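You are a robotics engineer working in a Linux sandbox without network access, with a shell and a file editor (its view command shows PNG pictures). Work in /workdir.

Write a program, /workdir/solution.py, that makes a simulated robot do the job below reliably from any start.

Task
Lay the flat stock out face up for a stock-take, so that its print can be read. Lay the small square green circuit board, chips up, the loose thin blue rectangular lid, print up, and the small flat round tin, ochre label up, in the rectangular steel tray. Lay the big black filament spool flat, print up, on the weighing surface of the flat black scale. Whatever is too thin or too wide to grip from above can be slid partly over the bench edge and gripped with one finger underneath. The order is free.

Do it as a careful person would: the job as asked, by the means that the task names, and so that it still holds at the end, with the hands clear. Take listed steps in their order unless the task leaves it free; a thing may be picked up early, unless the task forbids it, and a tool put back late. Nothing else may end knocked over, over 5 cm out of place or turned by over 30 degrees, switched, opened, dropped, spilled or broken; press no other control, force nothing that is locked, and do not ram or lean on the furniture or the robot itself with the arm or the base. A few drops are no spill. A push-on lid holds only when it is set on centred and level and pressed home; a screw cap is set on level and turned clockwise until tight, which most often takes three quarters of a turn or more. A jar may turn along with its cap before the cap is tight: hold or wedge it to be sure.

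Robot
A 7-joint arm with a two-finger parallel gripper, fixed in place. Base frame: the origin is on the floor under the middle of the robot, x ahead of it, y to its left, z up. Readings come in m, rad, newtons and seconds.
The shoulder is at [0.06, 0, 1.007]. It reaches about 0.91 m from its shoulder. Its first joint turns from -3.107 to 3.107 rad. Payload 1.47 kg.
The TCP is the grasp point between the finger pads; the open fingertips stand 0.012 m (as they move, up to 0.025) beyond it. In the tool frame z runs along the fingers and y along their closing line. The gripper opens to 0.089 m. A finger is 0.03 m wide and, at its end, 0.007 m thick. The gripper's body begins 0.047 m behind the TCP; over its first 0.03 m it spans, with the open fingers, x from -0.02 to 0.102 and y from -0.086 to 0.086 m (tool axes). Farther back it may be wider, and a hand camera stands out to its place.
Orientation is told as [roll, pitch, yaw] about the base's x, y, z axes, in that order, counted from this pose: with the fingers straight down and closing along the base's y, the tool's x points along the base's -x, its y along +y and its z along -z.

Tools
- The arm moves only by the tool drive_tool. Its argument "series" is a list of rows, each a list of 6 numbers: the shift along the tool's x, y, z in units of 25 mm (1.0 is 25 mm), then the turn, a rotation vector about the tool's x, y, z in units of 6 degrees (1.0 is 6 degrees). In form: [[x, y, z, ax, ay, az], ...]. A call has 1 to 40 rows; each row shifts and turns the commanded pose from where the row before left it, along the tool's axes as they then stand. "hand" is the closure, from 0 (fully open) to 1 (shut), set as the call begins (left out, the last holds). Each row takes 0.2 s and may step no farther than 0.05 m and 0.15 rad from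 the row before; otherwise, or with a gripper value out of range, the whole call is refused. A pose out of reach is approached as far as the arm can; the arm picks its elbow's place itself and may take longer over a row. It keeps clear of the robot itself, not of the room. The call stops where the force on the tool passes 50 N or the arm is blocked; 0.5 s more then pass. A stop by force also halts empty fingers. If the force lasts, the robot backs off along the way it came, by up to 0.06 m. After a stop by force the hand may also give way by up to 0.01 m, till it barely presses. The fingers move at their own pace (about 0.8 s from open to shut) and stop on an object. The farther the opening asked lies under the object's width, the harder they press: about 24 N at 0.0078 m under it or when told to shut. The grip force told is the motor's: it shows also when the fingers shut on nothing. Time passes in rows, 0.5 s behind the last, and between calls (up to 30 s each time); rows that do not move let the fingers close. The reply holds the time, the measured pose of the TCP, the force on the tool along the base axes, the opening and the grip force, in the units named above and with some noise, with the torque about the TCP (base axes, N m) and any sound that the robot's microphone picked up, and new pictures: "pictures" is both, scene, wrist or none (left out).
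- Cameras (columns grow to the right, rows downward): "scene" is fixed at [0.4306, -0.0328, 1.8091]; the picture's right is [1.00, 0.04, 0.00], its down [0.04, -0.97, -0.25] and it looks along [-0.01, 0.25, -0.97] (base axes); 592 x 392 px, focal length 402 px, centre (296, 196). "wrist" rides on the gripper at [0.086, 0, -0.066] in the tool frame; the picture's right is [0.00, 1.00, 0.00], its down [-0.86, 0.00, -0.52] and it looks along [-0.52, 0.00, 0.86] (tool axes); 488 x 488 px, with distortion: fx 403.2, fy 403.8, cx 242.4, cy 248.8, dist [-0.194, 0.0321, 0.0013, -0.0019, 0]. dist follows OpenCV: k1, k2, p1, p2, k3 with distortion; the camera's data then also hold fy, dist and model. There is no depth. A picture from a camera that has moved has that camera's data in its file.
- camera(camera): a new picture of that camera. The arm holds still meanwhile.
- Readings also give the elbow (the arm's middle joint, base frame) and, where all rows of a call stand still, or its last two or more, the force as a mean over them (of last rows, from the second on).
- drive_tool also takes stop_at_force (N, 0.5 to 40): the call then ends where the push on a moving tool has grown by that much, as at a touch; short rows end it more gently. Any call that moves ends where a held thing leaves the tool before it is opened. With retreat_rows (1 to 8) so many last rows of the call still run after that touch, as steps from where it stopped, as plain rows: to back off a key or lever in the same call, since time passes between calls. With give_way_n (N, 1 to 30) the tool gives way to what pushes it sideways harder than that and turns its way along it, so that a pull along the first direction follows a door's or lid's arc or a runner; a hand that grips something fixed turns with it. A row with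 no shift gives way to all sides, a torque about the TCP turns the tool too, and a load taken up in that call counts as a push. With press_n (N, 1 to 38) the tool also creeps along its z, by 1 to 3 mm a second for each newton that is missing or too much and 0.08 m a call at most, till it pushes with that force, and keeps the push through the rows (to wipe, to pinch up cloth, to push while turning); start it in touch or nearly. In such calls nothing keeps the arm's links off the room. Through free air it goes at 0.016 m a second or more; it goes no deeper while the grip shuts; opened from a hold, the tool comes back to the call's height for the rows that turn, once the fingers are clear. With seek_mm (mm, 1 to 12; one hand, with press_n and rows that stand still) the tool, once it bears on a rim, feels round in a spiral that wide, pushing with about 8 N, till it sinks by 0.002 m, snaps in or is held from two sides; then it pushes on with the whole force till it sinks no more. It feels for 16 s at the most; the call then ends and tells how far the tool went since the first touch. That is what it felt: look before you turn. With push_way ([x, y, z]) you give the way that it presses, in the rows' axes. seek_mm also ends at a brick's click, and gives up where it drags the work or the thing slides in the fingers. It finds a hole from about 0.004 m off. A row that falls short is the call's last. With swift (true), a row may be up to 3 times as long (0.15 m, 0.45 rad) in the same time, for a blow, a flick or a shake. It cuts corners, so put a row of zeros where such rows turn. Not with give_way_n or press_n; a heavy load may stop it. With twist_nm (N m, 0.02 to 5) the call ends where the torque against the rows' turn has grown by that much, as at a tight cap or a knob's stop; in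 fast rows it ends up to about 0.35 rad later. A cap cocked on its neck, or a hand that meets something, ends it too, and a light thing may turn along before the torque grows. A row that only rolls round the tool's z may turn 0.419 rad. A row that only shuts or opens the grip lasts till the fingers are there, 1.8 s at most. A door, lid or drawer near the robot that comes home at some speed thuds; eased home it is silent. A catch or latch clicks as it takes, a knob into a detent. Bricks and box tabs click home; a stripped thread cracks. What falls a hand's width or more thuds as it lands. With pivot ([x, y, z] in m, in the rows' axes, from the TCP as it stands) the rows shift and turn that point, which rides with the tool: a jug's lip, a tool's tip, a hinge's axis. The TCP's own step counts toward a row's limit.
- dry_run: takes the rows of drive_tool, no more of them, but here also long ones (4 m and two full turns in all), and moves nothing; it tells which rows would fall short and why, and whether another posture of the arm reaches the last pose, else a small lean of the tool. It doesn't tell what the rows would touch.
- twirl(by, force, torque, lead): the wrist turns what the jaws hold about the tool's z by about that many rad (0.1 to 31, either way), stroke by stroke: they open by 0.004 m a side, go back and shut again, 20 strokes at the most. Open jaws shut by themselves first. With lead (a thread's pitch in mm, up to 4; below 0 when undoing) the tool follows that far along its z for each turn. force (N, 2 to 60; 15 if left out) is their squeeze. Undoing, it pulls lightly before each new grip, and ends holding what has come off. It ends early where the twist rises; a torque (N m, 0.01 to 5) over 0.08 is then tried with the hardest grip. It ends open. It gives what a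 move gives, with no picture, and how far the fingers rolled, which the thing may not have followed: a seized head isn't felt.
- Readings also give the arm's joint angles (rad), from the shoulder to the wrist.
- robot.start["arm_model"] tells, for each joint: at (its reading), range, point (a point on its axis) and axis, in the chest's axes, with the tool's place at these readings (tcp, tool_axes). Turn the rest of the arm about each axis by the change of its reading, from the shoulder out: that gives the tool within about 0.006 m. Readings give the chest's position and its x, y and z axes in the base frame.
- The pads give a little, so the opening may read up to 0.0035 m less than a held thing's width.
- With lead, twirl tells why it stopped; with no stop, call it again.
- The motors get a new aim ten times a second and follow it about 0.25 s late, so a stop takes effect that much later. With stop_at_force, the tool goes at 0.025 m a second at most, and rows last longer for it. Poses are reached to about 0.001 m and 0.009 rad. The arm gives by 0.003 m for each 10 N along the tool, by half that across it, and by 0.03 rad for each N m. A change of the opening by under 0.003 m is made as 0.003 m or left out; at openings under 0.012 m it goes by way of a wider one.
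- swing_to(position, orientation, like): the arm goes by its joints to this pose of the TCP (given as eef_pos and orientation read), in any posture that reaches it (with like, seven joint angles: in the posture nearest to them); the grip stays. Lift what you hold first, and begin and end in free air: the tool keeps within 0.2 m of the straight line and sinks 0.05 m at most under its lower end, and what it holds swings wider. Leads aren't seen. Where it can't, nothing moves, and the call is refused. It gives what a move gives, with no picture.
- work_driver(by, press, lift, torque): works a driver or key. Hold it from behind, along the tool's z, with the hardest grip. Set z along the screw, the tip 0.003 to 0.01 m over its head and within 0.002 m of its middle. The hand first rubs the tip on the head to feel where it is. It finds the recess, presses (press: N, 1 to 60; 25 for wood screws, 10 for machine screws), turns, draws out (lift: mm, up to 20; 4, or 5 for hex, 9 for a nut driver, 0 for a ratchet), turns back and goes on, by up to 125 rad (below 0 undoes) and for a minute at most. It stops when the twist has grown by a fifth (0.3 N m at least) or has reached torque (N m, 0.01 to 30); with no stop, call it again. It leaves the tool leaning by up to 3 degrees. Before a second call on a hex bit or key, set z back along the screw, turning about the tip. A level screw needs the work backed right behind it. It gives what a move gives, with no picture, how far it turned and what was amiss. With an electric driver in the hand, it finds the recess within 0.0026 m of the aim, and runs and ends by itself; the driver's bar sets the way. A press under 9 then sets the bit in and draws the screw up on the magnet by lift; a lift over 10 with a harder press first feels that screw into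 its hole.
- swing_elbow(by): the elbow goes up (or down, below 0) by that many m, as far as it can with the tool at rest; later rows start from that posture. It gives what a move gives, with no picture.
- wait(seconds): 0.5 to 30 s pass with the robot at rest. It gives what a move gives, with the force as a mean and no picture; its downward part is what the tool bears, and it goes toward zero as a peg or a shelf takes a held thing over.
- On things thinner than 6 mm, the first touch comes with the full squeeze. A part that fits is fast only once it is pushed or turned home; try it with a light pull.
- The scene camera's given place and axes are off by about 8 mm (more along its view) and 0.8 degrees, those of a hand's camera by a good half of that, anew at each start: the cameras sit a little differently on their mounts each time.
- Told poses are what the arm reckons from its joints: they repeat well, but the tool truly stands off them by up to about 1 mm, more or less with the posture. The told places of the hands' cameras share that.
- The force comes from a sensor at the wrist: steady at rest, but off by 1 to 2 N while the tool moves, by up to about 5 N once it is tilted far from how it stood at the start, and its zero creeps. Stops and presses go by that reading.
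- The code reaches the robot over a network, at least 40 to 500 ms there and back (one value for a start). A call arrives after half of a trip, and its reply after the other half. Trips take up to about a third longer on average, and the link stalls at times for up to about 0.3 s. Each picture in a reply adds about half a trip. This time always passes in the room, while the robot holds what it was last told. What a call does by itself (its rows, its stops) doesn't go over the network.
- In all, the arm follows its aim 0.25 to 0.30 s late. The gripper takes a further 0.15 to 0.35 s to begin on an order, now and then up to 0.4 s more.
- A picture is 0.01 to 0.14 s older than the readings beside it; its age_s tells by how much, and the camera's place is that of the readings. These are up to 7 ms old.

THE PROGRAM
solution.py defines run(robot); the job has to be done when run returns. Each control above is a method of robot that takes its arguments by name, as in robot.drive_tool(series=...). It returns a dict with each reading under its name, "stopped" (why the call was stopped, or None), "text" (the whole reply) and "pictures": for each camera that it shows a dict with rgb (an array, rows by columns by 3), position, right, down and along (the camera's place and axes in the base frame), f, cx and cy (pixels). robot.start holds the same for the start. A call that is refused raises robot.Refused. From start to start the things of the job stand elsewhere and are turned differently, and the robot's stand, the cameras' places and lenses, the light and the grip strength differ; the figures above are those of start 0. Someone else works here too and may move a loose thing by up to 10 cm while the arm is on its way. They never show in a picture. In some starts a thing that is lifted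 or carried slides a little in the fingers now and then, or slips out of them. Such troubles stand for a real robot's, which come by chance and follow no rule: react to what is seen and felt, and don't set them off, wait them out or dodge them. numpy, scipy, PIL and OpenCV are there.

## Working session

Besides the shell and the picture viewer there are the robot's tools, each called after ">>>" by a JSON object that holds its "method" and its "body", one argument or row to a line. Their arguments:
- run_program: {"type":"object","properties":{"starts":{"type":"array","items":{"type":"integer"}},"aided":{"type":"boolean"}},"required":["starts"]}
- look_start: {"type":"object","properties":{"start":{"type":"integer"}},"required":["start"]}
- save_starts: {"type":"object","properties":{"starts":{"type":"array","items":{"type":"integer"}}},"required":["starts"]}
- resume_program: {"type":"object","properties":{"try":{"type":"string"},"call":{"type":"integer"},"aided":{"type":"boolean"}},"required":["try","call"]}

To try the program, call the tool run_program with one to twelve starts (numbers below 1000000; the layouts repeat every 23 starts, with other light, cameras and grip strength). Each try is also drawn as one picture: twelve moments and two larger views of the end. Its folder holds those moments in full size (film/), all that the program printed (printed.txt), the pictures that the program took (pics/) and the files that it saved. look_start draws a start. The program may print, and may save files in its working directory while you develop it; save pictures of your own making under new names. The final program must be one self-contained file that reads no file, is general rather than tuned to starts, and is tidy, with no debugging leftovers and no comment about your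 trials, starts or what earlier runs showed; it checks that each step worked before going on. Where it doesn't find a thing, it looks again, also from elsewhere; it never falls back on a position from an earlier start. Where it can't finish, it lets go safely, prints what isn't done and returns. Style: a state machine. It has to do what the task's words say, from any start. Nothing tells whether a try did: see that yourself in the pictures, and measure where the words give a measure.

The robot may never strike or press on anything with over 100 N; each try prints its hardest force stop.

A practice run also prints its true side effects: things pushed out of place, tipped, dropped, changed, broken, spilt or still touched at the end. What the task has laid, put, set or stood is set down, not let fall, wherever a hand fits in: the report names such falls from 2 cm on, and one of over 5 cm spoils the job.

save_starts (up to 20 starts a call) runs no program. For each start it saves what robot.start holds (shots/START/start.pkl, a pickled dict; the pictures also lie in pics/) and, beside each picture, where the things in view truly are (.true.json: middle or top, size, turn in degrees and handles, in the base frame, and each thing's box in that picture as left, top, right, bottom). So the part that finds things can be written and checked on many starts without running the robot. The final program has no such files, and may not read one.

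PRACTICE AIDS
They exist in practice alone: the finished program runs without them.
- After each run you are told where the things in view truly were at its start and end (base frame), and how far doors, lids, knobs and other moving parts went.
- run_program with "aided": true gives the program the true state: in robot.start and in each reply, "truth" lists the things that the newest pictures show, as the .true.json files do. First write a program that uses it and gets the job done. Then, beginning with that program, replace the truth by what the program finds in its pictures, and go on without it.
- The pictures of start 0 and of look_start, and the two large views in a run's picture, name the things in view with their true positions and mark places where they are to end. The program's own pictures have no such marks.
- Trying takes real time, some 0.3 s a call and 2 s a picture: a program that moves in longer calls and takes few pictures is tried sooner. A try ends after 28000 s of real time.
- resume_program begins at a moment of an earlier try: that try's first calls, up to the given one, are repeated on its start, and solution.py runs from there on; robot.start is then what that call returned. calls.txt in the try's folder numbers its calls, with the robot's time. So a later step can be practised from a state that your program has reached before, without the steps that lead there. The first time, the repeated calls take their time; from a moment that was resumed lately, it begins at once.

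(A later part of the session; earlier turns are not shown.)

View /workdir/dev/m1.png

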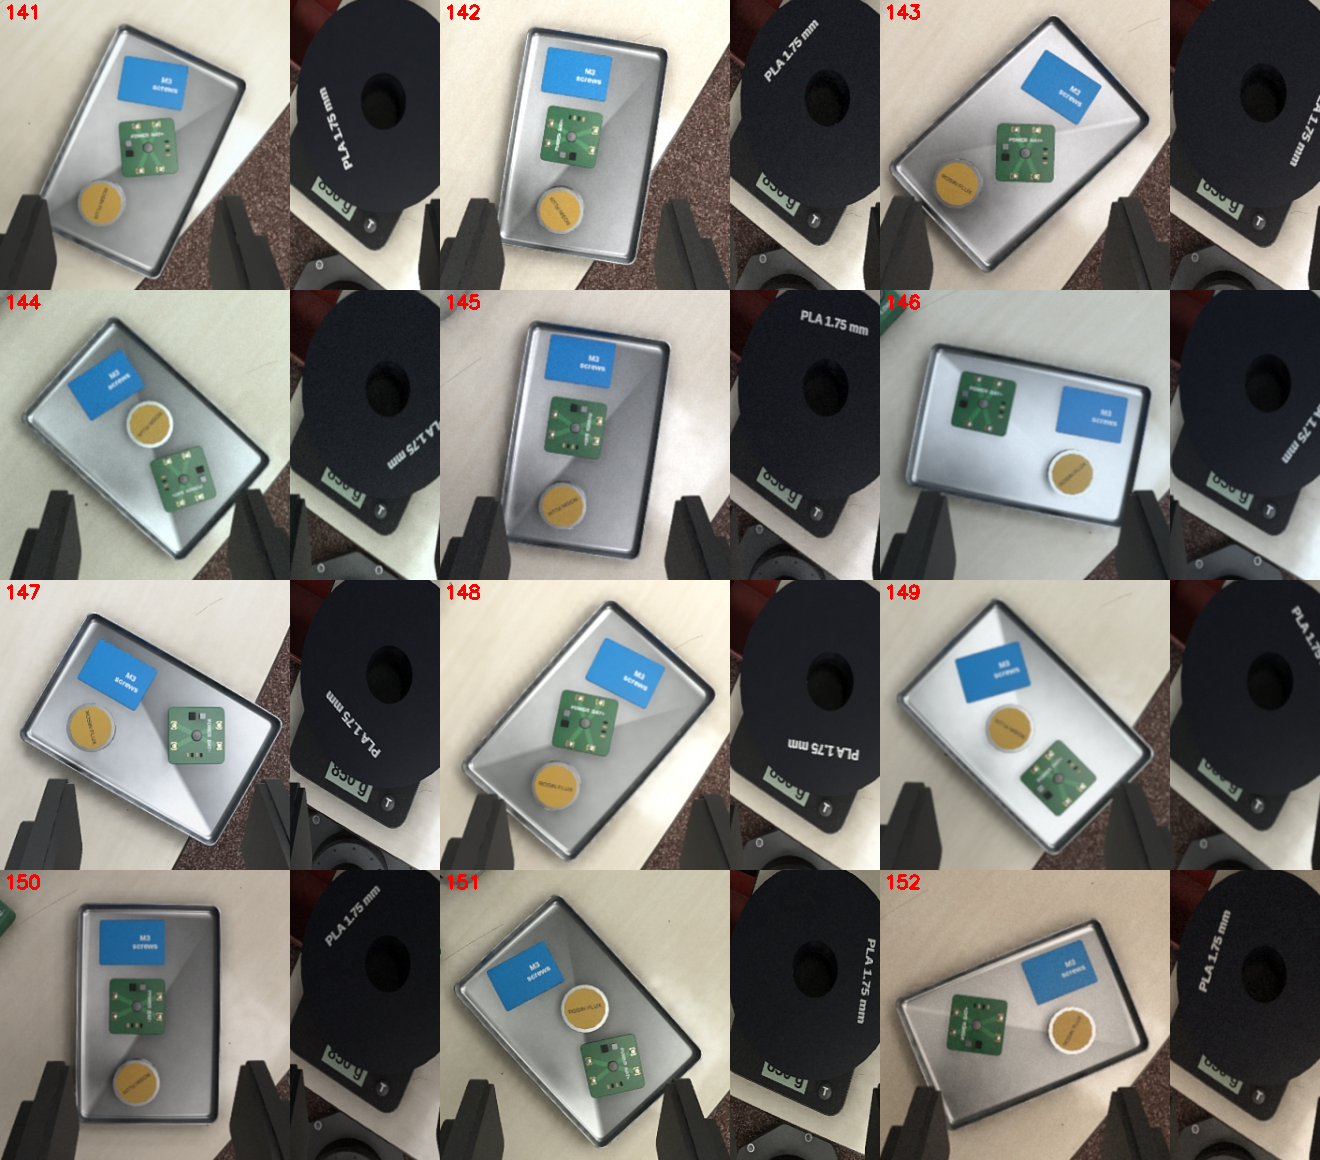

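>>> {"method": "run_program", "body": {
  "starts": [153,154,155,156,157,158,159,160,161,162,163]
}}

```text
start 153: the program ran to its end; ended at 267 s after 133 calls; force stops 0; side effects: none; picture: runs/044_start153/film.png
truly, at the start (base frame, m): power board middle [0.768, -0.049, 0.765], turned -23.0 degrees; steel charging tray middle [0.622, -0.07, 0.767], turned -45.0 degrees; screw box lid middle [0.481, 0.071, 0.761], turned -45.0 degrees; flux tin middle [0.617, 0.108, 0.767], turned -46.0 degrees; black filament spool middle [0.415, 0.258, 0.79], turned -135.0 degrees; kitchen scale pan top [0.2, 0.462, 0.778], turned -45.0 degrees; white propeller middle [0.668, 0.174, 0.769], turned -45.0 degrees; checker load key middle [0.843, 0.044, 0.783], slid to -0.0 (shut 0.0, open 0.002); battery checker middle [0.824, 0.075, 0.774], turned -45.0 degrees
truly, at the end (base frame, m): power board middle [0.62, -0.074, 0.769], turned -15.0 degrees; steel charging tray middle [0.622, -0.071, 0.767], turned -45.0 degrees; screw box lid middle [0.67, -0.104, 0.765], turned -119.0 degrees; flux tin middle [0.587, -0.019, 0.771], turned -135.0 degrees; black filament spool middle [0.2, 0.466, 0.808], turned -134.0 degrees; kitchen scale pan top [0.2, 0.462, 0.778], turned -45.0 degrees; flux remover button middle [0.254, 0.615, 0.893], slid to -0.0 (shut 0.0, open 0.003); kitchen scale tare button middle [0.165, 0.349, 0.779], slid to -0.0 (shut 0.0, open 0.002); kitchen scale middle [0.187, 0.449, 0.769], turned -45.0 degrees; flux remover can middle [0.254, 0.615, 0.822], turned -45.0 degrees; sponge middle [0.438, 0.481, 0.776]
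truly, parts that move: checker load key slides from 0 (shut) to 2 (open) mm: -0 at the start, -0 to -0 on the way, -0 at the end; flux remover button slides from 0 (shut) to 3 (open) mm: -0 at the start, -0 to -0 on the way, -0 at the end; thrust stand throttle dial turns from 0 (shut) to 180 (open) degrees: 0 at the start, 0 to 0 on the way, 0 at the end; thrust stand arm key slides from 0 (shut) to 2 (open) mm: -0 at the start, -0 to -0 on the way, -0 at the end; thrust stand guard turns from 0 (shut) to 95 (open) degrees: -0 at the start, -0 to -0 on the way, -0 at the end; kitchen scale tare button slides from 0 (shut) to 2 (open) mm: -0 at the start, -0 to -0 on the way, -0 at the end; radio throttle stick turns from -25 (shut) to 25 (open) degrees: -25 at the start, -25 to -25 on the way, -25 at the end; tool drawer slides from 0 (shut) to 320 (open) mm: 0 at the start, 0 to 0 on the way, 0 at the end
done: the spool face up in its place, the scale
done: the lid face up in its place, the tray
done: the board face up in its place, the tray
done: the tin face up in its place, the tray

start 154: the program ran to its end; ended at 290 s after 137 calls; force stops 0; side effects: none; picture: runs/044_start154/film.png
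truly, at the start (base frame, m): power board middle [0.689, 0.313, 0.765], turned -88.0 degrees; steel charging tray middle [0.614, 0.018, 0.767], turned 162.0 degrees; screw box lid middle [0.375, 0.177, 0.761], turned -45.0 degrees; flux tin middle [0.529, 0.205, 0.767], turned -99.0 degrees; black filament spool middle [0.262, 0.375, 0.79], turned -74.0 degrees; kitchen scale pan top [0.094, 0.568, 0.778], turned -45.0 degrees; white propeller middle [0.562, 0.279, 0.769], turned -45.0 degrees; paint brush middle [0.463, 0.449, 0.768], turned -45.0 degrees
truly, at the end (base frame, m): power board middle [0.566, 0.038, 0.769], turned 177.0 degrees; steel charging tray middle [0.615, 0.018, 0.767], turned 162.0 degrees; screw box lid middle [0.677, 0.01, 0.765], turned -93.0 degrees; flux tin middle [0.622, 0.003, 0.771], turned -80.0 degrees; black filament spool middle [0.096, 0.57, 0.808], turned -76.0 degrees; kitchen scale pan top [0.094, 0.568, 0.778], turned -45.0 degrees; flux remover button middle [0.148, 0.721, 0.893], slid to -0.0 (shut 0.0, open 0.003); kitchen scale tare button middle [0.059, 0.455, 0.779], slid to -0.0 (shut 0.0, open 0.002); kitchen scale middle [0.081, 0.555, 0.769], turned -45.0 degrees; flux remover can middle [0.148, 0.721, 0.822], turned -45.0 degrees; sponge middle [0.332, 0.587, 0.776]
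truly, parts that move: flux remover button slides from 0 (shut) to 3 (open) mm: -0 at the start, -0 to -0 on the way, -0 at the end; kitchen scale tare button slides from 0 (shut) to 2 (open) mm: -0 at the start, -0 to -0 on the way, -0 at the end; checker load key slides from 0 (shut) to 2 (open) mm: -0 at the start, -0 to -0 on the way, -0 at the end; thrust stand throttle dial turns from 0 (shut) to 180 (open) degrees: 0 at the start, 0 to 0 on the way, 0 at the end; thrust stand arm key slides from 0 (shut) to 2 (open) mm: -0 at the start, -0 to -0 on the way, -0 at the end; radio throttle stick turns from -25 (shut) to 25 (open) degrees: -25 at the start, -25 to -25 on the way, -25 at the end; charger start key slides from 0 (shut) to 2 (open) mm: -0 at the start, -0 to -0 on the way, -0 at the end; radio arm key slides from 0 (shut) to 2 (open) mm: -0 at the start, -0 to -0 on the way, -0 at the end
done: the spool face up in its place, the scale
done: the lid face up in its place, the tray
done: the board face up in its place, the tray
done: the tin face up in its place, the tray

start 155: the program ran to its end; ended at 275 s after 140 calls; force stops 0; side effects: none; picture: runs/044_start155/film.png
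truly, at the start (base frame, m): power board middle [0.609, 0.384, 0.765], turned -76.0 degrees; steel charging tray middle [0.582, 0.056, 0.767], turned -83.0 degrees; screw box lid middle [0.304, 0.248, 0.761], turned -45.0 degrees; flux tin middle [0.354, 0.453, 0.767], turned -63.0 degrees; black filament spool middle [0.148, 0.47, 0.79], turned -42.0 degrees; kitchen scale pan top [0.023, 0.639, 0.778], turned -45.0 degrees; white propeller middle [0.491, 0.35, 0.769], turned -45.0 degrees; checker load key middle [0.666, 0.221, 0.783], slid to -0.0 (shut 0.0, open 0.002); battery checker middle [0.647, 0.251, 0.774], turned -45.0 degrees
truly, at the end (base frame, m): power board middle [0.609, 0.016, 0.769], turned -173.0 degrees; steel charging tray middle [0.582, 0.056, 0.767], turned -83.0 degrees; screw box lid middle [0.607, 0.11, 0.765], turned -83.0 degrees; flux tin middle [0.552, 0.097, 0.771], turned -98.0 degrees; black filament spool middle [0.027, 0.644, 0.808], turned -43.0 degrees; kitchen scale pan top [0.023, 0.639, 0.778], turned -45.0 degrees; flux remover button middle [0.077, 0.792, 0.893], slid to -0.0 (shut 0.0, open 0.003); kitchen scale tare button middle [-0.012, 0.526, 0.779], slid to -0.0 (shut 0.0, open 0.002); kitchen scale middle [0.01, 0.626, 0.769], turned -45.0 degrees; flux remover can middle [0.077, 0.792, 0.822], turned -45.0 degrees; sponge middle [0.261, 0.658, 0.776]
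truly, parts that move: checker load key slides from 0 (shut) to 2 (open) mm: -0 at the start, -0 to -0 on the way, -0 at the end; flux remover button slides from 0 (shut) to 3 (open) mm: -0 at the start, -0 to -0 on the way, -0 at the end; kitchen scale tare button slides from 0 (shut) to 2 (open) mm: -0 at the start, -0 to -0 on the way, -0 at the end; radio throttle stick turns from -25 (shut) to 25 (open) degrees: -25 at the start, -25 to -25 on the way, -25 at the end; radio arm key slides from 0 (shut) to 2 (open) mm: -0 at the start, -0 to -0 on the way, -0 at the end; radio power key slides from 0 (shut) to 2 (open) mm: -0 at the start, -0 to -0 on the way, -0 at the end; radio roll stick turns from -25 (shut) to 25 (open) degrees: -0 at the start, -0 to -0 on the way, -0 at the end; thrust stand throttle dial turns from 0 (shut) to 180 (open) degrees: 0 at the start, 0 to 0 on the way, 0 at the end
done: the spool face up in its place, the scale
done: the lid face up in its place, the tray
done: the board face up in its place, the tray
done: the tin face up in its place, the tray

start 156: the program ran to its end; ended at 336 s after 147 calls; force stops 0; side effects: none; picture: runs/044_start156/film.png
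truly, at the start (base frame, m): power board middle [0.644, 0.067, 0.765], turned -59.0 degrees; steel charging tray middle [0.82, -0.146, 0.767], turned -22.0 degrees; screw box lid middle [0.516, 0.106, 0.761], turned -45.0 degrees; flux tin middle [0.415, 0.142, 0.767], turned 92.0 degrees; black filament spool middle [0.395, 0.349, 0.79], turned -37.0 degrees; kitchen scale pan top [0.235, 0.497, 0.778], turned -45.0 degrees; white propeller middle [0.703, 0.209, 0.769], turned -45.0 degrees
truly, at the end (base frame, m): power board middle [0.772, -0.121, 0.769], turned -98.0 degrees; steel charging tray middle [0.82, -0.146, 0.767], turned -22.0 degrees; screw box lid middle [0.885, -0.157, 0.765], turned -112.0 degrees; flux tin middle [0.832, -0.142, 0.771], turned 40.0 degrees; black filament spool middle [0.237, 0.501, 0.808], turned -36.0 degrees; kitchen scale pan top [0.235, 0.497, 0.778], turned -45.0 degrees; flux remover button middle [0.29, 0.651, 0.893], slid to -0.0 (shut 0.0, open 0.003); kitchen scale tare button middle [0.201, 0.385, 0.779], slid to -0.0 (shut 0.0, open 0.002); kitchen scale middle [0.223, 0.484, 0.769], turned -45.0 degrees; flux remover can middle [0.29, 0.651, 0.822], turned -45.0 degrees; sponge middle [0.474, 0.516, 0.776]
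truly, parts that move: flux remover button slides from 0 (shut) to 3 (open) mm: -0 at the start, -0 to -0 on the way, -0 at the end; thrust stand throttle dial turns from 0 (shut) to 180 (open) degrees: 0 at the start, 0 to 0 on the way, 0 at the end; thrust stand arm key slides from 0 (shut) to 2 (open) mm: -0 at the start, -0 to -0 on the way, -0 at the end; checker load key slides from 0 (shut) to 2 (open) mm: -0 at the start, -0 to -0 on the way, -0 at the end; kitchen scale tare button slides from 0 (shut) to 2 (open) mm: -0 at the start, -0 to -0 on the way, -0 at the end; radio throttle stick turns from -25 (shut) to 25 (open) degrees: -25 at the start, -25 to -25 on the way, -25 at the end; radio power key slides from 0 (shut) to 2 (open) mm: -0 at the start, -0 to -0 on the way, -0 at the end; radio roll stick turns from -25 (shut) to 25 (open) degrees: -0 at the start, -0 to -0 on the way, -0 at the end
spool, grip: it has moved
done: the spool face up in its place, the scale
done: the lid face up in its place, the tray
done: the board face up in its place, the tray
done: the tin face up in its place, the tray

start 157: the program ran to its end; ended at 254 s after 133 calls; force stops 0; side effects: none; picture: runs/044_start157/film.png
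truly, at the start (base frame, m): power board middle [0.798, 0.245, 0.765], turned 134.0 degrees; steel charging tray middle [0.767, -0.164, 0.767], turned 115.0 degrees; screw box lid middle [0.481, 0.071, 0.761], turned -45.0 degrees; flux tin middle [0.579, 0.161, 0.767], turned -5.0 degrees; black filament spool middle [0.324, 0.246, 0.79], turned 66.0 degrees; kitchen scale pan top [0.2, 0.462, 0.778], turned -45.0 degrees; white propeller middle [0.668, 0.174, 0.769], turned -45.0 degrees; paint brush middle [0.569, 0.343, 0.768], turned -45.0 degrees; battery checker middle [0.824, 0.075, 0.774], turned -45.0 degrees; checker load key middle [0.843, 0.044, 0.783], slid to -0.0 (shut 0.0, open 0.002); thrust stand throttle dial middle [0.783, 0.374, 0.805], turned to 0.0 degrees (shut 0.0, open 180.0)
truly, at the end (base frame, m): power board middle [0.797, -0.198, 0.769], turned 70.0 degrees; steel charging tray middle [0.767, -0.164, 0.767], turned 115.0 degrees; screw box lid middle [0.774, -0.106, 0.765], turned -65.0 degrees; flux tin middle [0.727, -0.133, 0.771], turned -25.0 degrees; black filament spool middle [0.204, 0.465, 0.808], turned 64.0 degrees; kitchen scale pan top [0.2, 0.462, 0.778], turned -45.0 degrees; flux remover button middle [0.254, 0.615, 0.893], slid to -0.0 (shut 0.0, open 0.003); kitchen scale tare button middle [0.165, 0.349, 0.779], slid to -0.0 (shut 0.0, open 0.002); kitchen scale middle [0.187, 0.449, 0.769], turned -45.0 degrees; flux remover can middle [0.254, 0.615, 0.822], turned -45.0 degrees; sponge middle [0.438, 0.481, 0.776]
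truly, parts that move: checker load key slides from 0 (shut) to 2 (open) mm: -0 at the start, -0 to -0 on the way, -0 at the end; thrust stand throttle dial turns from 0 (shut) to 180 (open) degrees: 0 at the start, 0 to 0 on the way, 0 at the end; flux remover button slides from 0 (shut) to 3 (open) mm: -0 at the start, -0 to -0 on the way, -0 at the end; thrust stand arm key slides from 0 (shut) to 2 (open) mm: -0 at the start, -0 to -0 on the way, -0 at the end; kitchen scale tare button slides from 0 (shut) to 2 (open) mm: -0 at the start, -0 to -0 on the way, -0 at the end; radio throttle stick turns from -25 (shut) to 25 (open) degrees: -25 at the start, -25 to -25 on the way, -25 at the end; radio power key slides from 0 (shut) to 2 (open) mm: -0 at the start, -0 to -0 on the way, -0 at the end; radio roll stick turns from -25 (shut) to 25 (open) degrees: -0 at the start, -0 to -0 on the way, -0 at the end
done: the spool face up in its place, the scale
done: the lid face up in its place, the tray
done: the board face up in its place, the tray
done: the tin face up in its place, the tray

start 158: the program ran to its end; ended at 328 s after 181 calls; force stops 0; side effects: none; picture: runs/044_start158/film.png
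truly, at the start (base frame, m): power board middle [0.658, 0.053, 0.765], turned -142.0 degrees; steel charging tray middle [0.712, -0.169, 0.767], turned -35.0 degrees; screw box lid middle [0.516, 0.036, 0.761], turned -45.0 degrees; flux tin middle [0.543, -0.051, 0.767], turned -45.0 degrees; black filament spool middle [0.393, 0.255, 0.79], turned -133.0 degrees; kitchen scale pan top [0.235, 0.426, 0.778], turned -45.0 degrees
truly, at the end (base frame, m): power board middle [0.671, -0.135, 0.769], turned 161.0 degrees; steel charging tray middle [0.712, -0.169, 0.767], turned -35.0 degrees; screw box lid middle [0.768, -0.193, 0.765], turned -110.0 degrees; flux tin middle [0.715, -0.184, 0.771], turned -43.0 degrees; black filament spool middle [0.237, 0.427, 0.808], turned -135.0 degrees; kitchen scale pan top [0.235, 0.426, 0.778], turned -45.0 degrees; kitchen scale tare button middle [0.201, 0.314, 0.779], slid to -0.0 (shut 0.0, open 0.002); flux remover button middle [0.29, 0.58, 0.893], slid to -0.0 (shut 0.0, open 0.003); kitchen scale middle [0.223, 0.414, 0.769], turned -45.0 degrees; flux remover can middle [0.29, 0.58, 0.822], turned -45.0 degrees; sponge middle [0.474, 0.446, 0.776]
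truly, parts that move: flux remover button slides from 0 (shut) to 3 (open) mm: -0 at the start, -0 to -0 on the way, -0 at the end; checker load key slides from 0 (shut) to 2 (open) mm: -0 at the start, -0 to -0 on the way, -0 at the end; thrust stand arm key slides from 0 (shut) to 2 (open) mm: -0 at the start, -0 to -0 on the way, -0 at the end; kitchen scale tare button slides from 0 (shut) to 2 (open) mm: -0 at the start, -0 to -0 on the way, -0 at the end; thrust stand throttle dial turns from 0 (shut) to 180 (open) degrees: 0 at the start, 0 to 0 on the way, 0 at the end; radio throttle stick turns from -25 (shut) to 25 (open) degrees: -25 at the start, -25 to -25 on the way, -25 at the end; tool drawer slides from 0 (shut) to 320 (open) mm: 0 at the start, 0 to 0 on the way, 0 at the end; tape drawer slides from 0 (shut) to 320 (open) mm: 0 at the start, 0 to 0 on the way, 0 at the end
lid, carry: stopped in row 9: the held thing left the tool; the commanded pose is now the measured one
done: the spool face up in its place, the scale
done: the lid face up in its place, the tray
done: the board face up in its place, the tray
done: the tin face up in its place, the tray

start 159: the program ran to its end; ended at 265 s after 133 calls; force stops 0; side effects: none; picture: runs/044_start159/film.png
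truly, at the start (base frame, m): power board middle [0.815, 0.288, 0.765], turned 98.0 degrees; steel charging tray middle [0.735, -0.011, 0.767], turned 141.0 degrees; screw box lid middle [0.481, 0.142, 0.761], turned -45.0 degrees; flux tin middle [0.625, 0.177, 0.767], turned -153.0 degrees; black filament spool middle [0.342, 0.291, 0.79], turned -123.0 degrees; kitchen scale pan top [0.2, 0.533, 0.778], turned -45.0 degrees
truly, at the end (base frame, m): power board middle [0.696, 0.026, 0.769], turned 66.0 degrees; steel charging tray middle [0.736, -0.011, 0.767], turned 141.0 degrees; screw box lid middle [0.783, -0.037, 0.765], turned -99.0 degrees; flux tin middle [0.733, -0.024, 0.771], turned 117.0 degrees; black filament spool middle [0.2, 0.535, 0.808], turned -123.0 degrees; kitchen scale pan top [0.2, 0.533, 0.778], turned -45.0 degrees; kitchen scale tare button middle [0.165, 0.42, 0.779], slid to -0.0 (shut 0.0, open 0.002); flux remover button middle [0.254, 0.686, 0.893], slid to -0.0 (shut 0.0, open 0.003); kitchen scale middle [0.187, 0.52, 0.769], turned -45.0 degrees; flux remover can middle [0.254, 0.686, 0.822], turned -45.0 degrees; sponge middle [0.438, 0.552, 0.776]
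truly, parts that move: flux remover button slides from 0 (shut) to 3 (open) mm: -0 at the start, -0 to -0 on the way, -0 at the end; kitchen scale tare button slides from 0 (shut) to 2 (open) mm: -0 at the start, -0 to -0 on the way, -0 at the end; thrust stand throttle dial turns from 0 (shut) to 180 (open) degrees: 0 at the start, 0 to 0 on the way, 0 at the end; thrust stand arm key slides from 0 (shut) to 2 (open) mm: -0 at the start, -0 to -0 on the way, -0 at the end; checker load key slides from 0 (shut) to 2 (open) mm: -0 at the start, -0 to -0 on the way, -0 at the end; radio throttle stick turns from -25 (shut) to 25 (open) degrees: -25 at the start, -25 to -25 on the way, -25 at the end; radio power key slides from 0 (shut) to 2 (open) mm: -0 at the start, -0 to -0 on the way, -0 at the end; radio roll stick turns from -25 (shut) to 25 (open) degrees: -0 at the start, -0 to -0 on the way, -0 at the end
done: the spool face up in its place, the scale
done: the lid face up in its place, the tray
done: the board face up in its place, the tray
done: the tin face up in its place, the tray

start 160: the program ran to its end; ended at 240 s after 134 calls; force stops 0; side effects: none; picture: runs/044_start160/film.png
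truly, at the start (base frame, m): power board middle [0.646, 0.159, 0.765], turned 84.0 degrees; steel charging tray middle [0.811, -0.184, 0.767], turned -174.0 degrees; screw box lid middle [0.552, 0.071, 0.761], turned -45.0 degrees; flux tin middle [0.631, 0.017, 0.767], turned -86.0 degrees; black filament spool middle [0.418, 0.282, 0.79], turned -129.0 degrees; kitchen scale pan top [0.271, 0.462, 0.778], turned -45.0 degrees
truly, at the end (base frame, m): power board middle [0.759, -0.198, 0.769], turned 95.0 degrees; steel charging tray middle [0.811, -0.184, 0.767], turned -174.0 degrees; screw box lid middle [0.87, -0.189, 0.765], turned -99.0 degrees; flux tin middle [0.817, -0.171, 0.771], turned -73.0 degrees; black filament spool middle [0.274, 0.465, 0.808], turned -129.0 degrees; kitchen scale pan top [0.271, 0.462, 0.778], turned -45.0 degrees; flux remover button middle [0.325, 0.615, 0.893], slid to -0.0 (shut 0.0, open 0.003); kitchen scale tare button middle [0.236, 0.349, 0.779], slid to -0.0 (shut 0.0, open 0.002); kitchen scale middle [0.258, 0.449, 0.769], turned -45.0 degrees; flux remover can middle [0.325, 0.615, 0.822], turned -45.0 degrees; sponge middle [0.509, 0.481, 0.776]
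truly, parts that move: flux remover button slides from 0 (shut) to 3 (open) mm: -0 at the start, -0 to -0 on the way, -0 at the end; thrust stand arm key slides from 0 (shut) to 2 (open) mm: -0 at the start, -0 to -0 on the way, -0 at the end; thrust stand throttle dial turns from 0 (shut) to 180 (open) degrees: 0 at the start, 0 to 0 on the way, 0 at the end; checker load key slides from 0 (shut) to 2 (open) mm: -0 at the start, -0 to -0 on the way, -0 at the end; kitchen scale tare button slides from 0 (shut) to 2 (open) mm: -0 at the start, -0 to -0 on the way, -0 at the end; radio throttle stick turns from -25 (shut) to 25 (open) degrees: -25 at the start, -25 to -25 on the way, -25 at the end; radio power key slides from 0 (shut) to 2 (open) mm: -0 at the start, -0 to -0 on the way, -0 at the end; tool drawer slides from 0 (shut) to 320 (open) mm: 0 at the start, 0 to 0 on the way, 0 at the end
done: the spool face up in its place, the scale
done: the lid face up in its place, the tray
done: the board face up in its place, the tray
done: the tin face up in its place, the tray

start 161: the program ran to its end; ended at 340 s after 161 calls; force stops 0; side effects: none; picture: runs/044_start161/film.png
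truly, at the start (base frame, m): power board middle [0.827, 0.237, 0.765], turned -57.0 degrees; steel charging tray middle [0.658, -0.035, 0.767], turned -45.0 degrees; screw box lid middle [0.516, 0.106, 0.761], turned -45.0 degrees; flux tin middle [0.742, 0.031, 0.767], turned 14.0 degrees; black filament spool middle [0.324, 0.291, 0.79], turned -49.0 degrees; kitchen scale pan top [0.235, 0.497, 0.778], turned -45.0 degrees; kitchen scale tare button middle [0.201, 0.385, 0.779], slid to -0.0 (shut 0.0, open 0.002); kitchen scale middle [0.223, 0.484, 0.769], turned -45.0 degrees; flux remover can middle [0.29, 0.651, 0.822], turned -45.0 degrees; sponge middle [0.474, 0.516, 0.776]; wire offcut middle [0.446, 0.643, 0.761], turned 30.0 degrees; wire offcut middle [0.556, 0.541, 0.761], turned 85.0 degrees; soldering iron middle [0.49, 0.685, 0.796], turned -45.0 degrees; iron rest middle [0.493, 0.681, 0.782], turned -45.0 degrees; paint brush middle [0.604, 0.379, 0.768], turned -45.0 degrees; iron cord middle [0.41, 0.771, 0.767]
truly, at the end (base frame, m): power board middle [0.612, 0.0, 0.769], turned -135.0 degrees; steel charging tray middle [0.658, -0.035, 0.767], turned -45.0 degrees; screw box lid middle [0.704, -0.062, 0.765], turned -105.0 degrees; flux tin middle [0.649, -0.039, 0.771], turned -59.0 degrees; black filament spool middle [0.238, 0.503, 0.808], turned -54.0 degrees; kitchen scale pan top [0.235, 0.497, 0.778], turned -45.0 degrees; flux remover button middle [0.29, 0.651, 0.893], slid to -0.0 (shut 0.0, open 0.003); kitchen scale tare button middle [0.201, 0.385, 0.779], slid to -0.0 (shut 0.0, open 0.002); kitchen scale middle [0.223, 0.484, 0.769], turned -45.0 degrees; flux remover can middle [0.29, 0.651, 0.822], turned -45.0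 degrees; sponge middle [0.474, 0.516, 0.776]
truly, parts that move: kitchen scale tare button slides from 0 (shut) to 2 (open) mm: -0 at the start, -0 to -0 on the way, -0 at the end; flux remover button slides from 0 (shut) to 3 (open) mm: -0 at the start, -0 to -0 on the way, -0 at the end; thrust stand throttle dial turns from 0 (shut) to 180 (open) degrees: 0 at the start, 0 to 0 on the way, 0 at the end; checker load key slides from 0 (shut) to 2 (open) mm: -0 at the start, -0 to -0 on the way, -0 at the end; thrust stand arm key slides from 0 (shut) to 2 (open) mm: -0 at the start, -0 to -0 on the way, -0 at the end; tool drawer slides from 0 (shut) to 320 (open) mm: 0 at the start, 0 to 0 on the way, 0 at the end; tape drawer slides from 0 (shut) to 320 (open) mm: 0 at the start, 0 to 0 on the way, 0 at the end; radio throttle stick turns from -25 (shut) to 25 (open) degrees: -25 at the start, -25 to -25 on the way, -25 at the end
tin, lay: it touches down too high
done: the spool face up in its place, the scale
done: the lid face up in its place, the tray
done: the board face up in its place, the tray
done: the tin face up in its place, the tray

start 162: the program ran to its end; ended at 243 s after 133 calls; force stops 0; side effects: none; picture: runs/044_start162/film.png
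truly, at the start (base frame, m): power board middle [0.837, -0.066, 0.765], turned 101.0 degrees; steel charging tray middle [0.665, 0.009, 0.767], turned 2.0 degrees; screw box lid middle [0.516, 0.106, 0.761], turned -45.0 degrees; flux tin middle [0.583, 0.161, 0.767], turned -154.0 degrees; black filament spool middle [0.376, 0.297, 0.79], turned 36.0 degrees; kitchen scale pan top [0.235, 0.497, 0.778], turned -45.0 degrees; white propeller middle [0.703, 0.209, 0.769], turned -45.0 degrees; paint brush middle [0.604, 0.379, 0.768], turned -45.0 degrees
truly, at the end (base frame, m): power board middle [0.67, 0.021, 0.769], turned 92.0 degrees; steel charging tray middle [0.665, 0.009, 0.767], turned 2.0 degrees; screw box lid middle [0.729, -0.005, 0.765], turned -88.0 degrees; flux tin middle [0.605, -0.002, 0.771], turned -175.0 degrees; black filament spool middle [0.239, 0.502, 0.808], turned 35.0 degrees; kitchen scale pan top [0.235, 0.497, 0.778], turned -45.0 degrees; flux remover button middle [0.29, 0.651, 0.893], slid to -0.0 (shut 0.0, open 0.003); kitchen scale tare button middle [0.201, 0.385, 0.779], slid to -0.0 (shut 0.0, open 0.002); kitchen scale middle [0.223, 0.484, 0.769], turned -45.0 degrees; flux remover can middle [0.29, 0.651, 0.822], turned -45.0 degrees; sponge middle [0.474, 0.516, 0.776]
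truly, parts that move: flux remover button slides from 0 (shut) to 3 (open) mm: -0 at the start, -0 to -0 on the way, -0 at the end; checker load key slides from 0 (shut) to 2 (open) mm: -0 at the start, -0 to -0 on the way, -0 at the end; kitchen scale tare button slides from 0 (shut) to 2 (open) mm: -0 at the start, -0 to -0 on the way, -0 at the end; thrust stand arm key slides from 0 (shut) to 2 (open) mm: -0 at the start, -0 to -0 on the way, -0 at the end; thrust stand throttle dial turns from 0 (shut) to 180 (open) degrees: 0 at the start, 0 to 0 on the way, 0 at the end; tape drawer slides from 0 (shut) to 320 (open) mm: 0 at the start, 0 to 0 on the way, 0 at the end; tool drawer slides from 0 (shut) to 320 (open) mm: 0 at the start, 0 to 0 on the way, 0 at the end; radio throttle stick turns from -25 (shut) to 25 (open) degrees: -25 at the start, -25 to -25 on the way, -25 at the end
done: the spool face up in its place, the scale
done: the lid face up in its place, the tray
done: the board face up in its place, the tray
done: the tin face up in its place, the tray

start 163: the program ran to its end; ended at 346 s after 145 calls; force stops 0; side effects: none; picture: runs/044_start163/film.png
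truly, at the start (base frame, m): power board middle [0.753, -0.11, 0.765], turned 59.0 degrees; steel charging tray middle [0.39, -0.14, 0.767], turned -90.0 degrees; screw box lid middle [0.39, 0.06, 0.761], turned -90.0 degrees; flux tin middle [0.728, 0.02, 0.767], turned -53.0 degrees; black filament spool middle [0.415, 0.249, 0.79], turned 154.0 degrees; kitchen scale pan top [0.468, 0.535, 0.778], turned -90.0 degrees; white propeller middle [0.595, 0.0, 0.769], turned -90.0 degrees; paint brush middle [0.645, 0.19, 0.768], turned -90.0 degrees; battery checker middle [0.635, -0.18, 0.774], turned -90.0 degrees; checker load key middle [0.627, -0.215, 0.783], slid to -0.0 (shut 0.0, open 0.002); thrust stand throttle dial middle [0.818, 0.06, 0.805], turned to 0.0 degrees (shut 0.0, open 180.0); thrust stand arm key middle [0.812, 0.118, 0.797], slid to -0.0 (shut 0.0, open 0.002); sponge middle [0.65, 0.38, 0.776]
truly, at the end (base frame, m): power board middle [0.382, -0.141, 0.769], turned 45.0 degrees; steel charging tray middle [0.39, -0.14, 0.767], turned -90.0 degrees; screw box lid middle [0.402, -0.2, 0.765], turned -165.0 degrees; flux tin middle [0.4, -0.08, 0.771], turned 150.0 degrees; black filament spool middle [0.472, 0.536, 0.808], turned 155.0 degrees; kitchen scale pan top [0.468, 0.535, 0.778], turned -90.0 degrees; flux remover button middle [0.615, 0.605, 0.893], slid to -0.0 (shut 0.0, open 0.003); kitchen scale tare button middle [0.364, 0.48, 0.779], slid to -0.0 (shut 0.0, open 0.002); kitchen scale middle [0.45, 0.535, 0.769], turned -90.0 degrees; flux remover can middle [0.615, 0.605, 0.822], turned -90.0 degrees; sponge middle [0.65, 0.38, 0.776]
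truly, parts that move: checker load key slides from 0 (shut) to 2 (open) mm: -0 at the start, -0 to -0 on the way, -0 at the end; thrust stand throttle dial turns from 0 (shut) to 180 (open) degrees: 0 at the start, 0 to 0 on the way, 0 at the end; thrust stand arm key slides from 0 (shut) to 2 (open) mm: -0 at the start, -0 to -0 on the way, -0 at the end; radio throttle stick turns from -25 (shut) to 25 (open) degrees: -25 at the start, -25 to -25 on the way, -25 at the end; kitchen scale tare button slides from 0 (shut) to 2 (open) mm: -0 at the start, -0 to -0 on the way, -0 at the end; flux remover button slides from 0 (shut) to 3 (open) mm: -0 at the start, -0 to -0 on the way, -0 at the end; radio arm key slides from 0 (shut) to 2 (open) mm: -0 at the start, -0 to -0 on the way, -0 at the end; charger start key slides from 0 (shut) to 2 (open) mm: -0 at the start, -0 to -0 on the way, -0 at the end
done: the spool face up in its place, the scale
done: the lid face up in its place, the tray
done: the board face up in its place, the tray
done: the tin face up in its place, the tray
```

```bash
cd /workdir && md5sum solution.py dev/solution_043.py && wc -l solution.py && cat dev/ends.py && python dev/ends.py 044 && ls runs | tail -30
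```

```text
7b661d3802f6506a94087a7de27a0693  solution.py
7b661d3802f6506a94087a7de27a0693  dev/solution_043.py
1481 solution.py
import sys,glob,json,cv2,numpy as np
tiles=[]
for run in sorted(glob.glob(f'/workdir/runs/{sys.argv[1]}_start*')):
    files=sorted(glob.glob(run+'/pics/*_wrist.png'),key=lambda f:int(f.split('/')[-1].split('_')[0]))
    a,b=(cv2.imread(f) for f in files[-2:])
    t=np.hstack([cv2.resize(a[90:400,90:400],(290,290),interpolation=cv2.INTER_AREA),cv2.resize(b[100:390,150:340],(150,290),interpolation=cv2.INTER_AREA)])
    cv2.putText(t,run.split('start')[-1],(4,18),0,0.6,(0,0,255),2); tiles.append(t)
while len(tiles)%3: tiles.append(0*tiles[0])
cv2.imwrite('/workdir/dev/m1.png',np.vstack([np.hstack(tiles[i:i+3]) for i in range(0,len(tiles),3)]))
040_start9
041_start13
041_start2
041_start5
042_start17
042_start2
042_start5
043_start141
043_start142
043_start143
043_start144
043_start145
043_start146
043_start147
043_start148
043_start149
043_start150
043_start151
043_start152
044_start153
044_start154
044_start155
044_start156
044_start157
044_start158
044_start159
044_start160
044_start161
044_start162
044_start163
```

View /workdir/dev/m1.png

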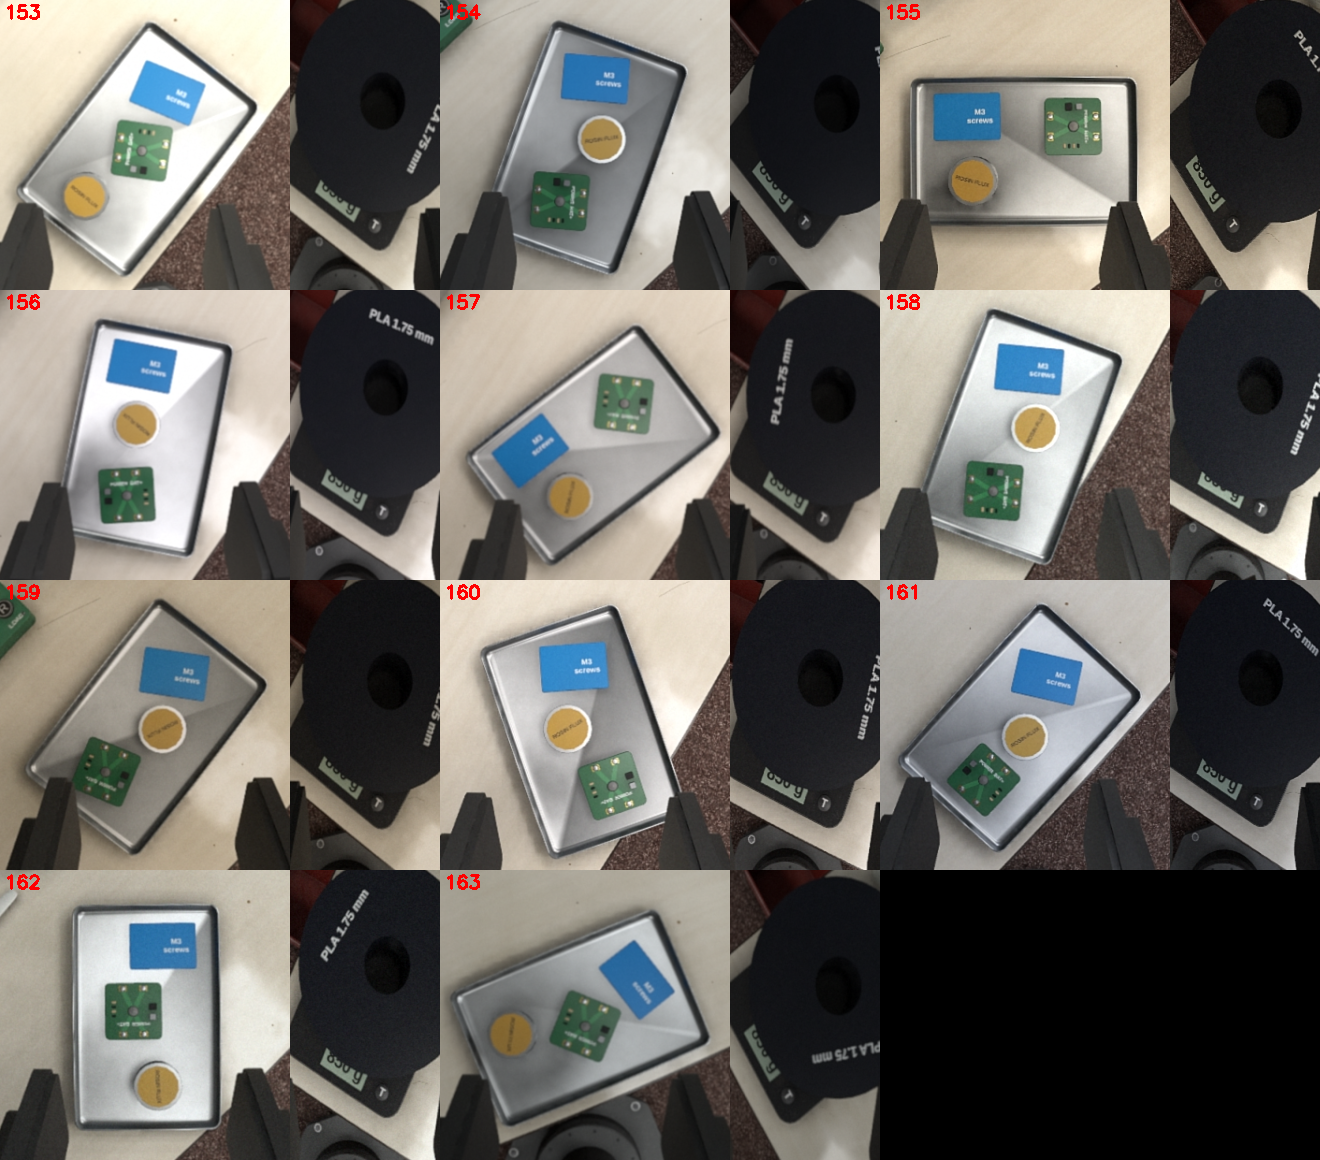

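```bash
cd /workdir && ls runs/044_start161 runs/044_start161/pics && cat runs/044_start161/printed.txt && cat runs/044_start161/calls.txt | cut -c1-200
```

```text
runs/044_start161:
calls.txt
film
film.png
pics
printed.txt
solution.py

runs/044_start161/pics:
000_scene.json
000_scene.png
000_wrist.json
000_wrist.png
002_wrist.json
002_wrist.png
005_wrist.json
005_wrist.png
007_wrist.json
007_wrist.png
010_wrist.json
010_wrist.png
012_wrist.json
012_wrist.png
015_wrist.json
015_wrist.png
017_wrist.json
017_wrist.png
020_wrist.json
020_wrist.png
023_wrist.json
023_wrist.png
025_wrist.json
025_wrist.png
031_wrist.json
031_wrist.png
047_wrist.json
047_wrist.png
055_wrist.json
055_wrist.png
058_wrist.json
058_wrist.png
060_wrist.json
060_wrist.png
066_wrist.json
066_wrist.png
072_wrist.json
072_wrist.png
074_wrist.json
074_wrist.png
076_wrist.json
076_wrist.png
079_wrist.json
079_wrist.png
085_wrist.json
085_wrist.png
093_wrist.json
093_wrist.png
100_wrist.json
100_wrist.png
102_wrist.json
102_wrist.png
110_wrist.json
110_wrist.png
114_wrist.json
114_wrist.png
121_wrist.json
121_wrist.png
128_wrist.json
128_wrist.png
130_wrist.json
130_wrist.png
138_wrist.json
138_wrist.png
141_wrist.json
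141_wrist.png
148_wrist.json
148_wrist.png
155_wrist.json
155_wrist.png
165_wrist.json
165_wrist.png
168_wrist.json
168_wrist.png
175_wrist.json
175_wrist.png
182_wrist.json
182_wrist.png
184_wrist.json
184_wrist.png
191_wrist.json
191_wrist.png
194_wrist.json
194_wrist.png
tin, lay: it touches down too high
done: the spool face up in its place, the scale
done: the lid face up in its place, the tray
done: the board face up in its place, the tray
done: the tin face up in its place, the tray
1 3.1 s swing_to
2 3.4 s camera
3 6.1 s swing_to
4 6.4 s camera
5 8.9 s swing_to
6 9.2 s camera
7 11.9 s swing_to
8 12.2 s camera
9 14.9 s swing_to
10 15.2 s camera
11 18.5 s swing_to
12 18.8 s camera
13 21.8 s swing_to
14 22.1 s camera
15 25.2 s swing_to
16 25.5 s camera
17 49.1 s swing_to
18 49.4 s camera
19 52.0 s swing_to
20 52.3 s camera
21 54.4 s drive_tool
22 57.3 s swing_to
23 59.1 s drive_tool
24 59.4 s dry_run
25 59.8 s camera
26 61.0 s drive_tool
27 64.5 s drive_tool
28 66.9 s drive_tool
29 69.0 s drive_tool
30 73.6 s drive_tool
31 78.2 s drive_tool
32 79.8 s drive_tool
33 82.1 s drive_tool
34 83.8 s drive_tool
35 88.4 s drive_tool
36 88.7 s camera
37 94.0 s drive_tool
38 96.5 s drive_tool
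39 99.9 s drive_tool
40 101.3 s drive_tool
41 104.7 s swing_to
42 105.0 s camera
43 107.8 s swing_to
44 108.1 s camera
45 111.1 s swing_to
46 111.4 s camera
47 117.4 s drive_tool
48 119.5 s swing_to
49 122.3 s drive_tool
50 122.6 s dry_run
51 123.0 s camera
52 124.2 s drive_tool
53 129.5 s drive_tool
54 131.1 s drive_tool
55 131.4 s camera
56 134.8 s drive_tool
57 135.2 s camera
58 137.0 s drive_tool
59 137.3 s camera
60 139.0 s drive_tool
61 139.3 s camera
62 141.5 s drive_tool
63 144.1 s drive_tool
64 146.0 s swing_to
65 148.2 s drive_tool
66 148.6 s camera
67 153.6 s drive_tool
68 154.9 s drive_tool
69 156.9 s swing_to
70 158.4 s drive_tool
71 158.7 s dry_run
72 161.3 s drive_tool
73 161.6 s camera
74 163.9 s drive_tool
75 166.6 s drive_tool
76 169.0 s drive_tool
77 176.1 s drive_tool
78 176.4 s camera
79 179.0 s drive_tool
80 179.3 s camera
81 182.5 s drive_tool
82 184.7 s drive_tool
83 186.8 s drive_tool
84 188.6 s drive_tool
85 190.2 s drive_tool
86 194.0 s swing_to
87 194.3 s camera
88 198.6 s swing_to
89 200.6 s drive_tool
90 200.9 s camera
91 204.9 s drive_tool
92 206.2 s drive_tool
93 207.7 s swing_to
94 209.9 s drive_tool
95 210.2 s dry_run
96 210.5 s camera
97 211.7 s drive_tool
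98 214.5 s drive_tool
99 217.2 s drive_tool
100 219.0 s drive_tool
101 224.4 s drive_tool
102 224.8 s camera
103 228.0 s drive_tool
104 228.3 s camera
105 230.4 s drive_tool
106 232.0 s drive_tool
107 234.2 s drive_tool
108 235.8 s drive_tool
109 237.5 s drive_tool
110 240.4 s swing_to
111 240.8 s camera
112 244.3 s swing_to
113 246.3 s drive_tool
114 246.6 s camera
115 249.1 s drive_tool
116 250.3 s drive_tool
117 252.7 s swing_to
118 254.9 s drive_tool
119 255.2 s dry_run
120 255.5 s camera
121 256.7 s drive_tool
122 259.4 s drive_tool
123 261.8 s drive_tool
124 263.5 s drive_tool
125 268.3 s drive_tool
126 268.6 s camera
127 271.9 s drive_tool
128 276.9 s drive_tool
129 281.0 s drive_tool
130 282.4 s drive_tool
131 284.6 s drive_tool
132 286.5 s drive_tool
133 288.9 s drive_tool
134 292.0 s swing_to
135 292.4 s camera
136 295.8 s swing_to
137 297.8 s drive_tool
138 298.1 s camera
139 300.3 s drive_tool
140 301.3 s drive_tool
141 303.7 s swing_to
142 305.9 s drive_tool
143 306.2 s dry_run
144 306.5 s camera
145 307.7 s drive_tool
146 310.3 s drive_tool
147 312.8 s drive_tool
148 314.6 s drive_tool
149 319.5 s drive_tool
150 319.8 s camera
151 323.0 s drive_tool
152 323.3 s camera
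153 325.7 s drive_tool
154 327.1 s drive_tool
155 329.4 s drive_tool
156 331.2 s drive_tool
157 332.9 s drive_tool
158 335.5 s swing_to
159 335.8 s camera
160 339.5 s swing_to
161 339.8 s camera
```

```bash
cd /workdir && python - <<'E'
import glob,cv2,numpy as np
def files(run): return sorted(glob.glob(run+'/pics/*_wrist.png'),key=lambda f:int(f.split('/')[-1].split('_')[0]))
t=[cv2.imread(files('runs/044_start154')[-1])]
cv2.putText(t[0],'154 end',(4,18),0,0.6,(0,0,255),2)
for n in ('141','148','155','165','168'):
    im=cv2.imread(f'runs/044_start161/pics/{n}_wrist.png'); cv2.putText(im,'161 '+n,(4,18),0,0.6,(0,0,255),2); t.append(im)
cv2.imwrite('dev/m2.png',np.vstack([np.hstack(t[:3]),np.hstack(t[3:])]))
E
grep -n "too high" -B32 -A14 solution.py | sed -n 1,140p
```

```text
1322-        self.arm.set_opening(0)
1323-        if not 0.0005 < self.arm.opening < 0.004:
1324-            raise Setback("the fingers have not closed on it")
1325-        self.load = self.arm.pose.to_local(lid.corners())
1326-        return self.carry
1327-
1328-    # ---- states: carrying and laying
1329-
1330-    def carry(self):
1331-        """Low over the bench to just above the place."""
1332-        self.arm.go(*self.plan.carry, step=0.015, turn=0.07)
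1333-        return self.lay
1334-
1335-    def carry_spool(self):
1336-        """Slowly and by feel; where the spool sags in the fingers or brushes something, it goes on higher."""
1337-        lift = 0.0
1338-        for pose in self.plan.carry[1:]:
1339-            while self.arm.drive(pose.shifted(lift * UP), step=0.01, stop_at_force=3):
1340-                lift += 0.017
1341-                if lift > 0.04 or not self.has_hold():
1342-                    raise Setback("it hangs too low, or has slipped out")
1343-                self.arm.go(self.arm.pose.shifted(0.017 * UP), step=0.005)
1344-        return self.lay
1345-
1346-    def lay(self):
1347-        """Feel down onto the place, with a look on the way that it is still there; then let go."""
1348-        place = self.plan.place
1349-        self.check_load()
1350-        if not self.arm.feel_to(place.shifted(0.007 * UP), TOUCH[self.kind]):
1351-            self.check_load()
1352-            self.arm.feel_to(place.shifted(-0.005 * UP), TOUCH[self.kind], step=0.001)
1353-        if self.arm.pose.p[2] - place.p[2] > (0.04 if self.kind is SPOOL else 0.008):
1354:            raise Setback("it touches down too high")
1355-        self.let_go()
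1356-        self.attempts[self.kind] += 1
1357-        return self.check_scale if self.kind is SPOOL else self.check_tray
1358-
1359-    # ---- states: the ways out
1360-
1361-    def recover(self):
1362-        """Put back what is held and draw the hand clear."""
1363-        self.attempts[self.kind] += 1
1364-        self.checked.clear()
1365-        steps = [self.put_back, self.let_go] if self.has_hold() else [self.draw_back]
1366-        for step in steps + [self.arm.rise]:
1367-            try:
1368-                step()
```

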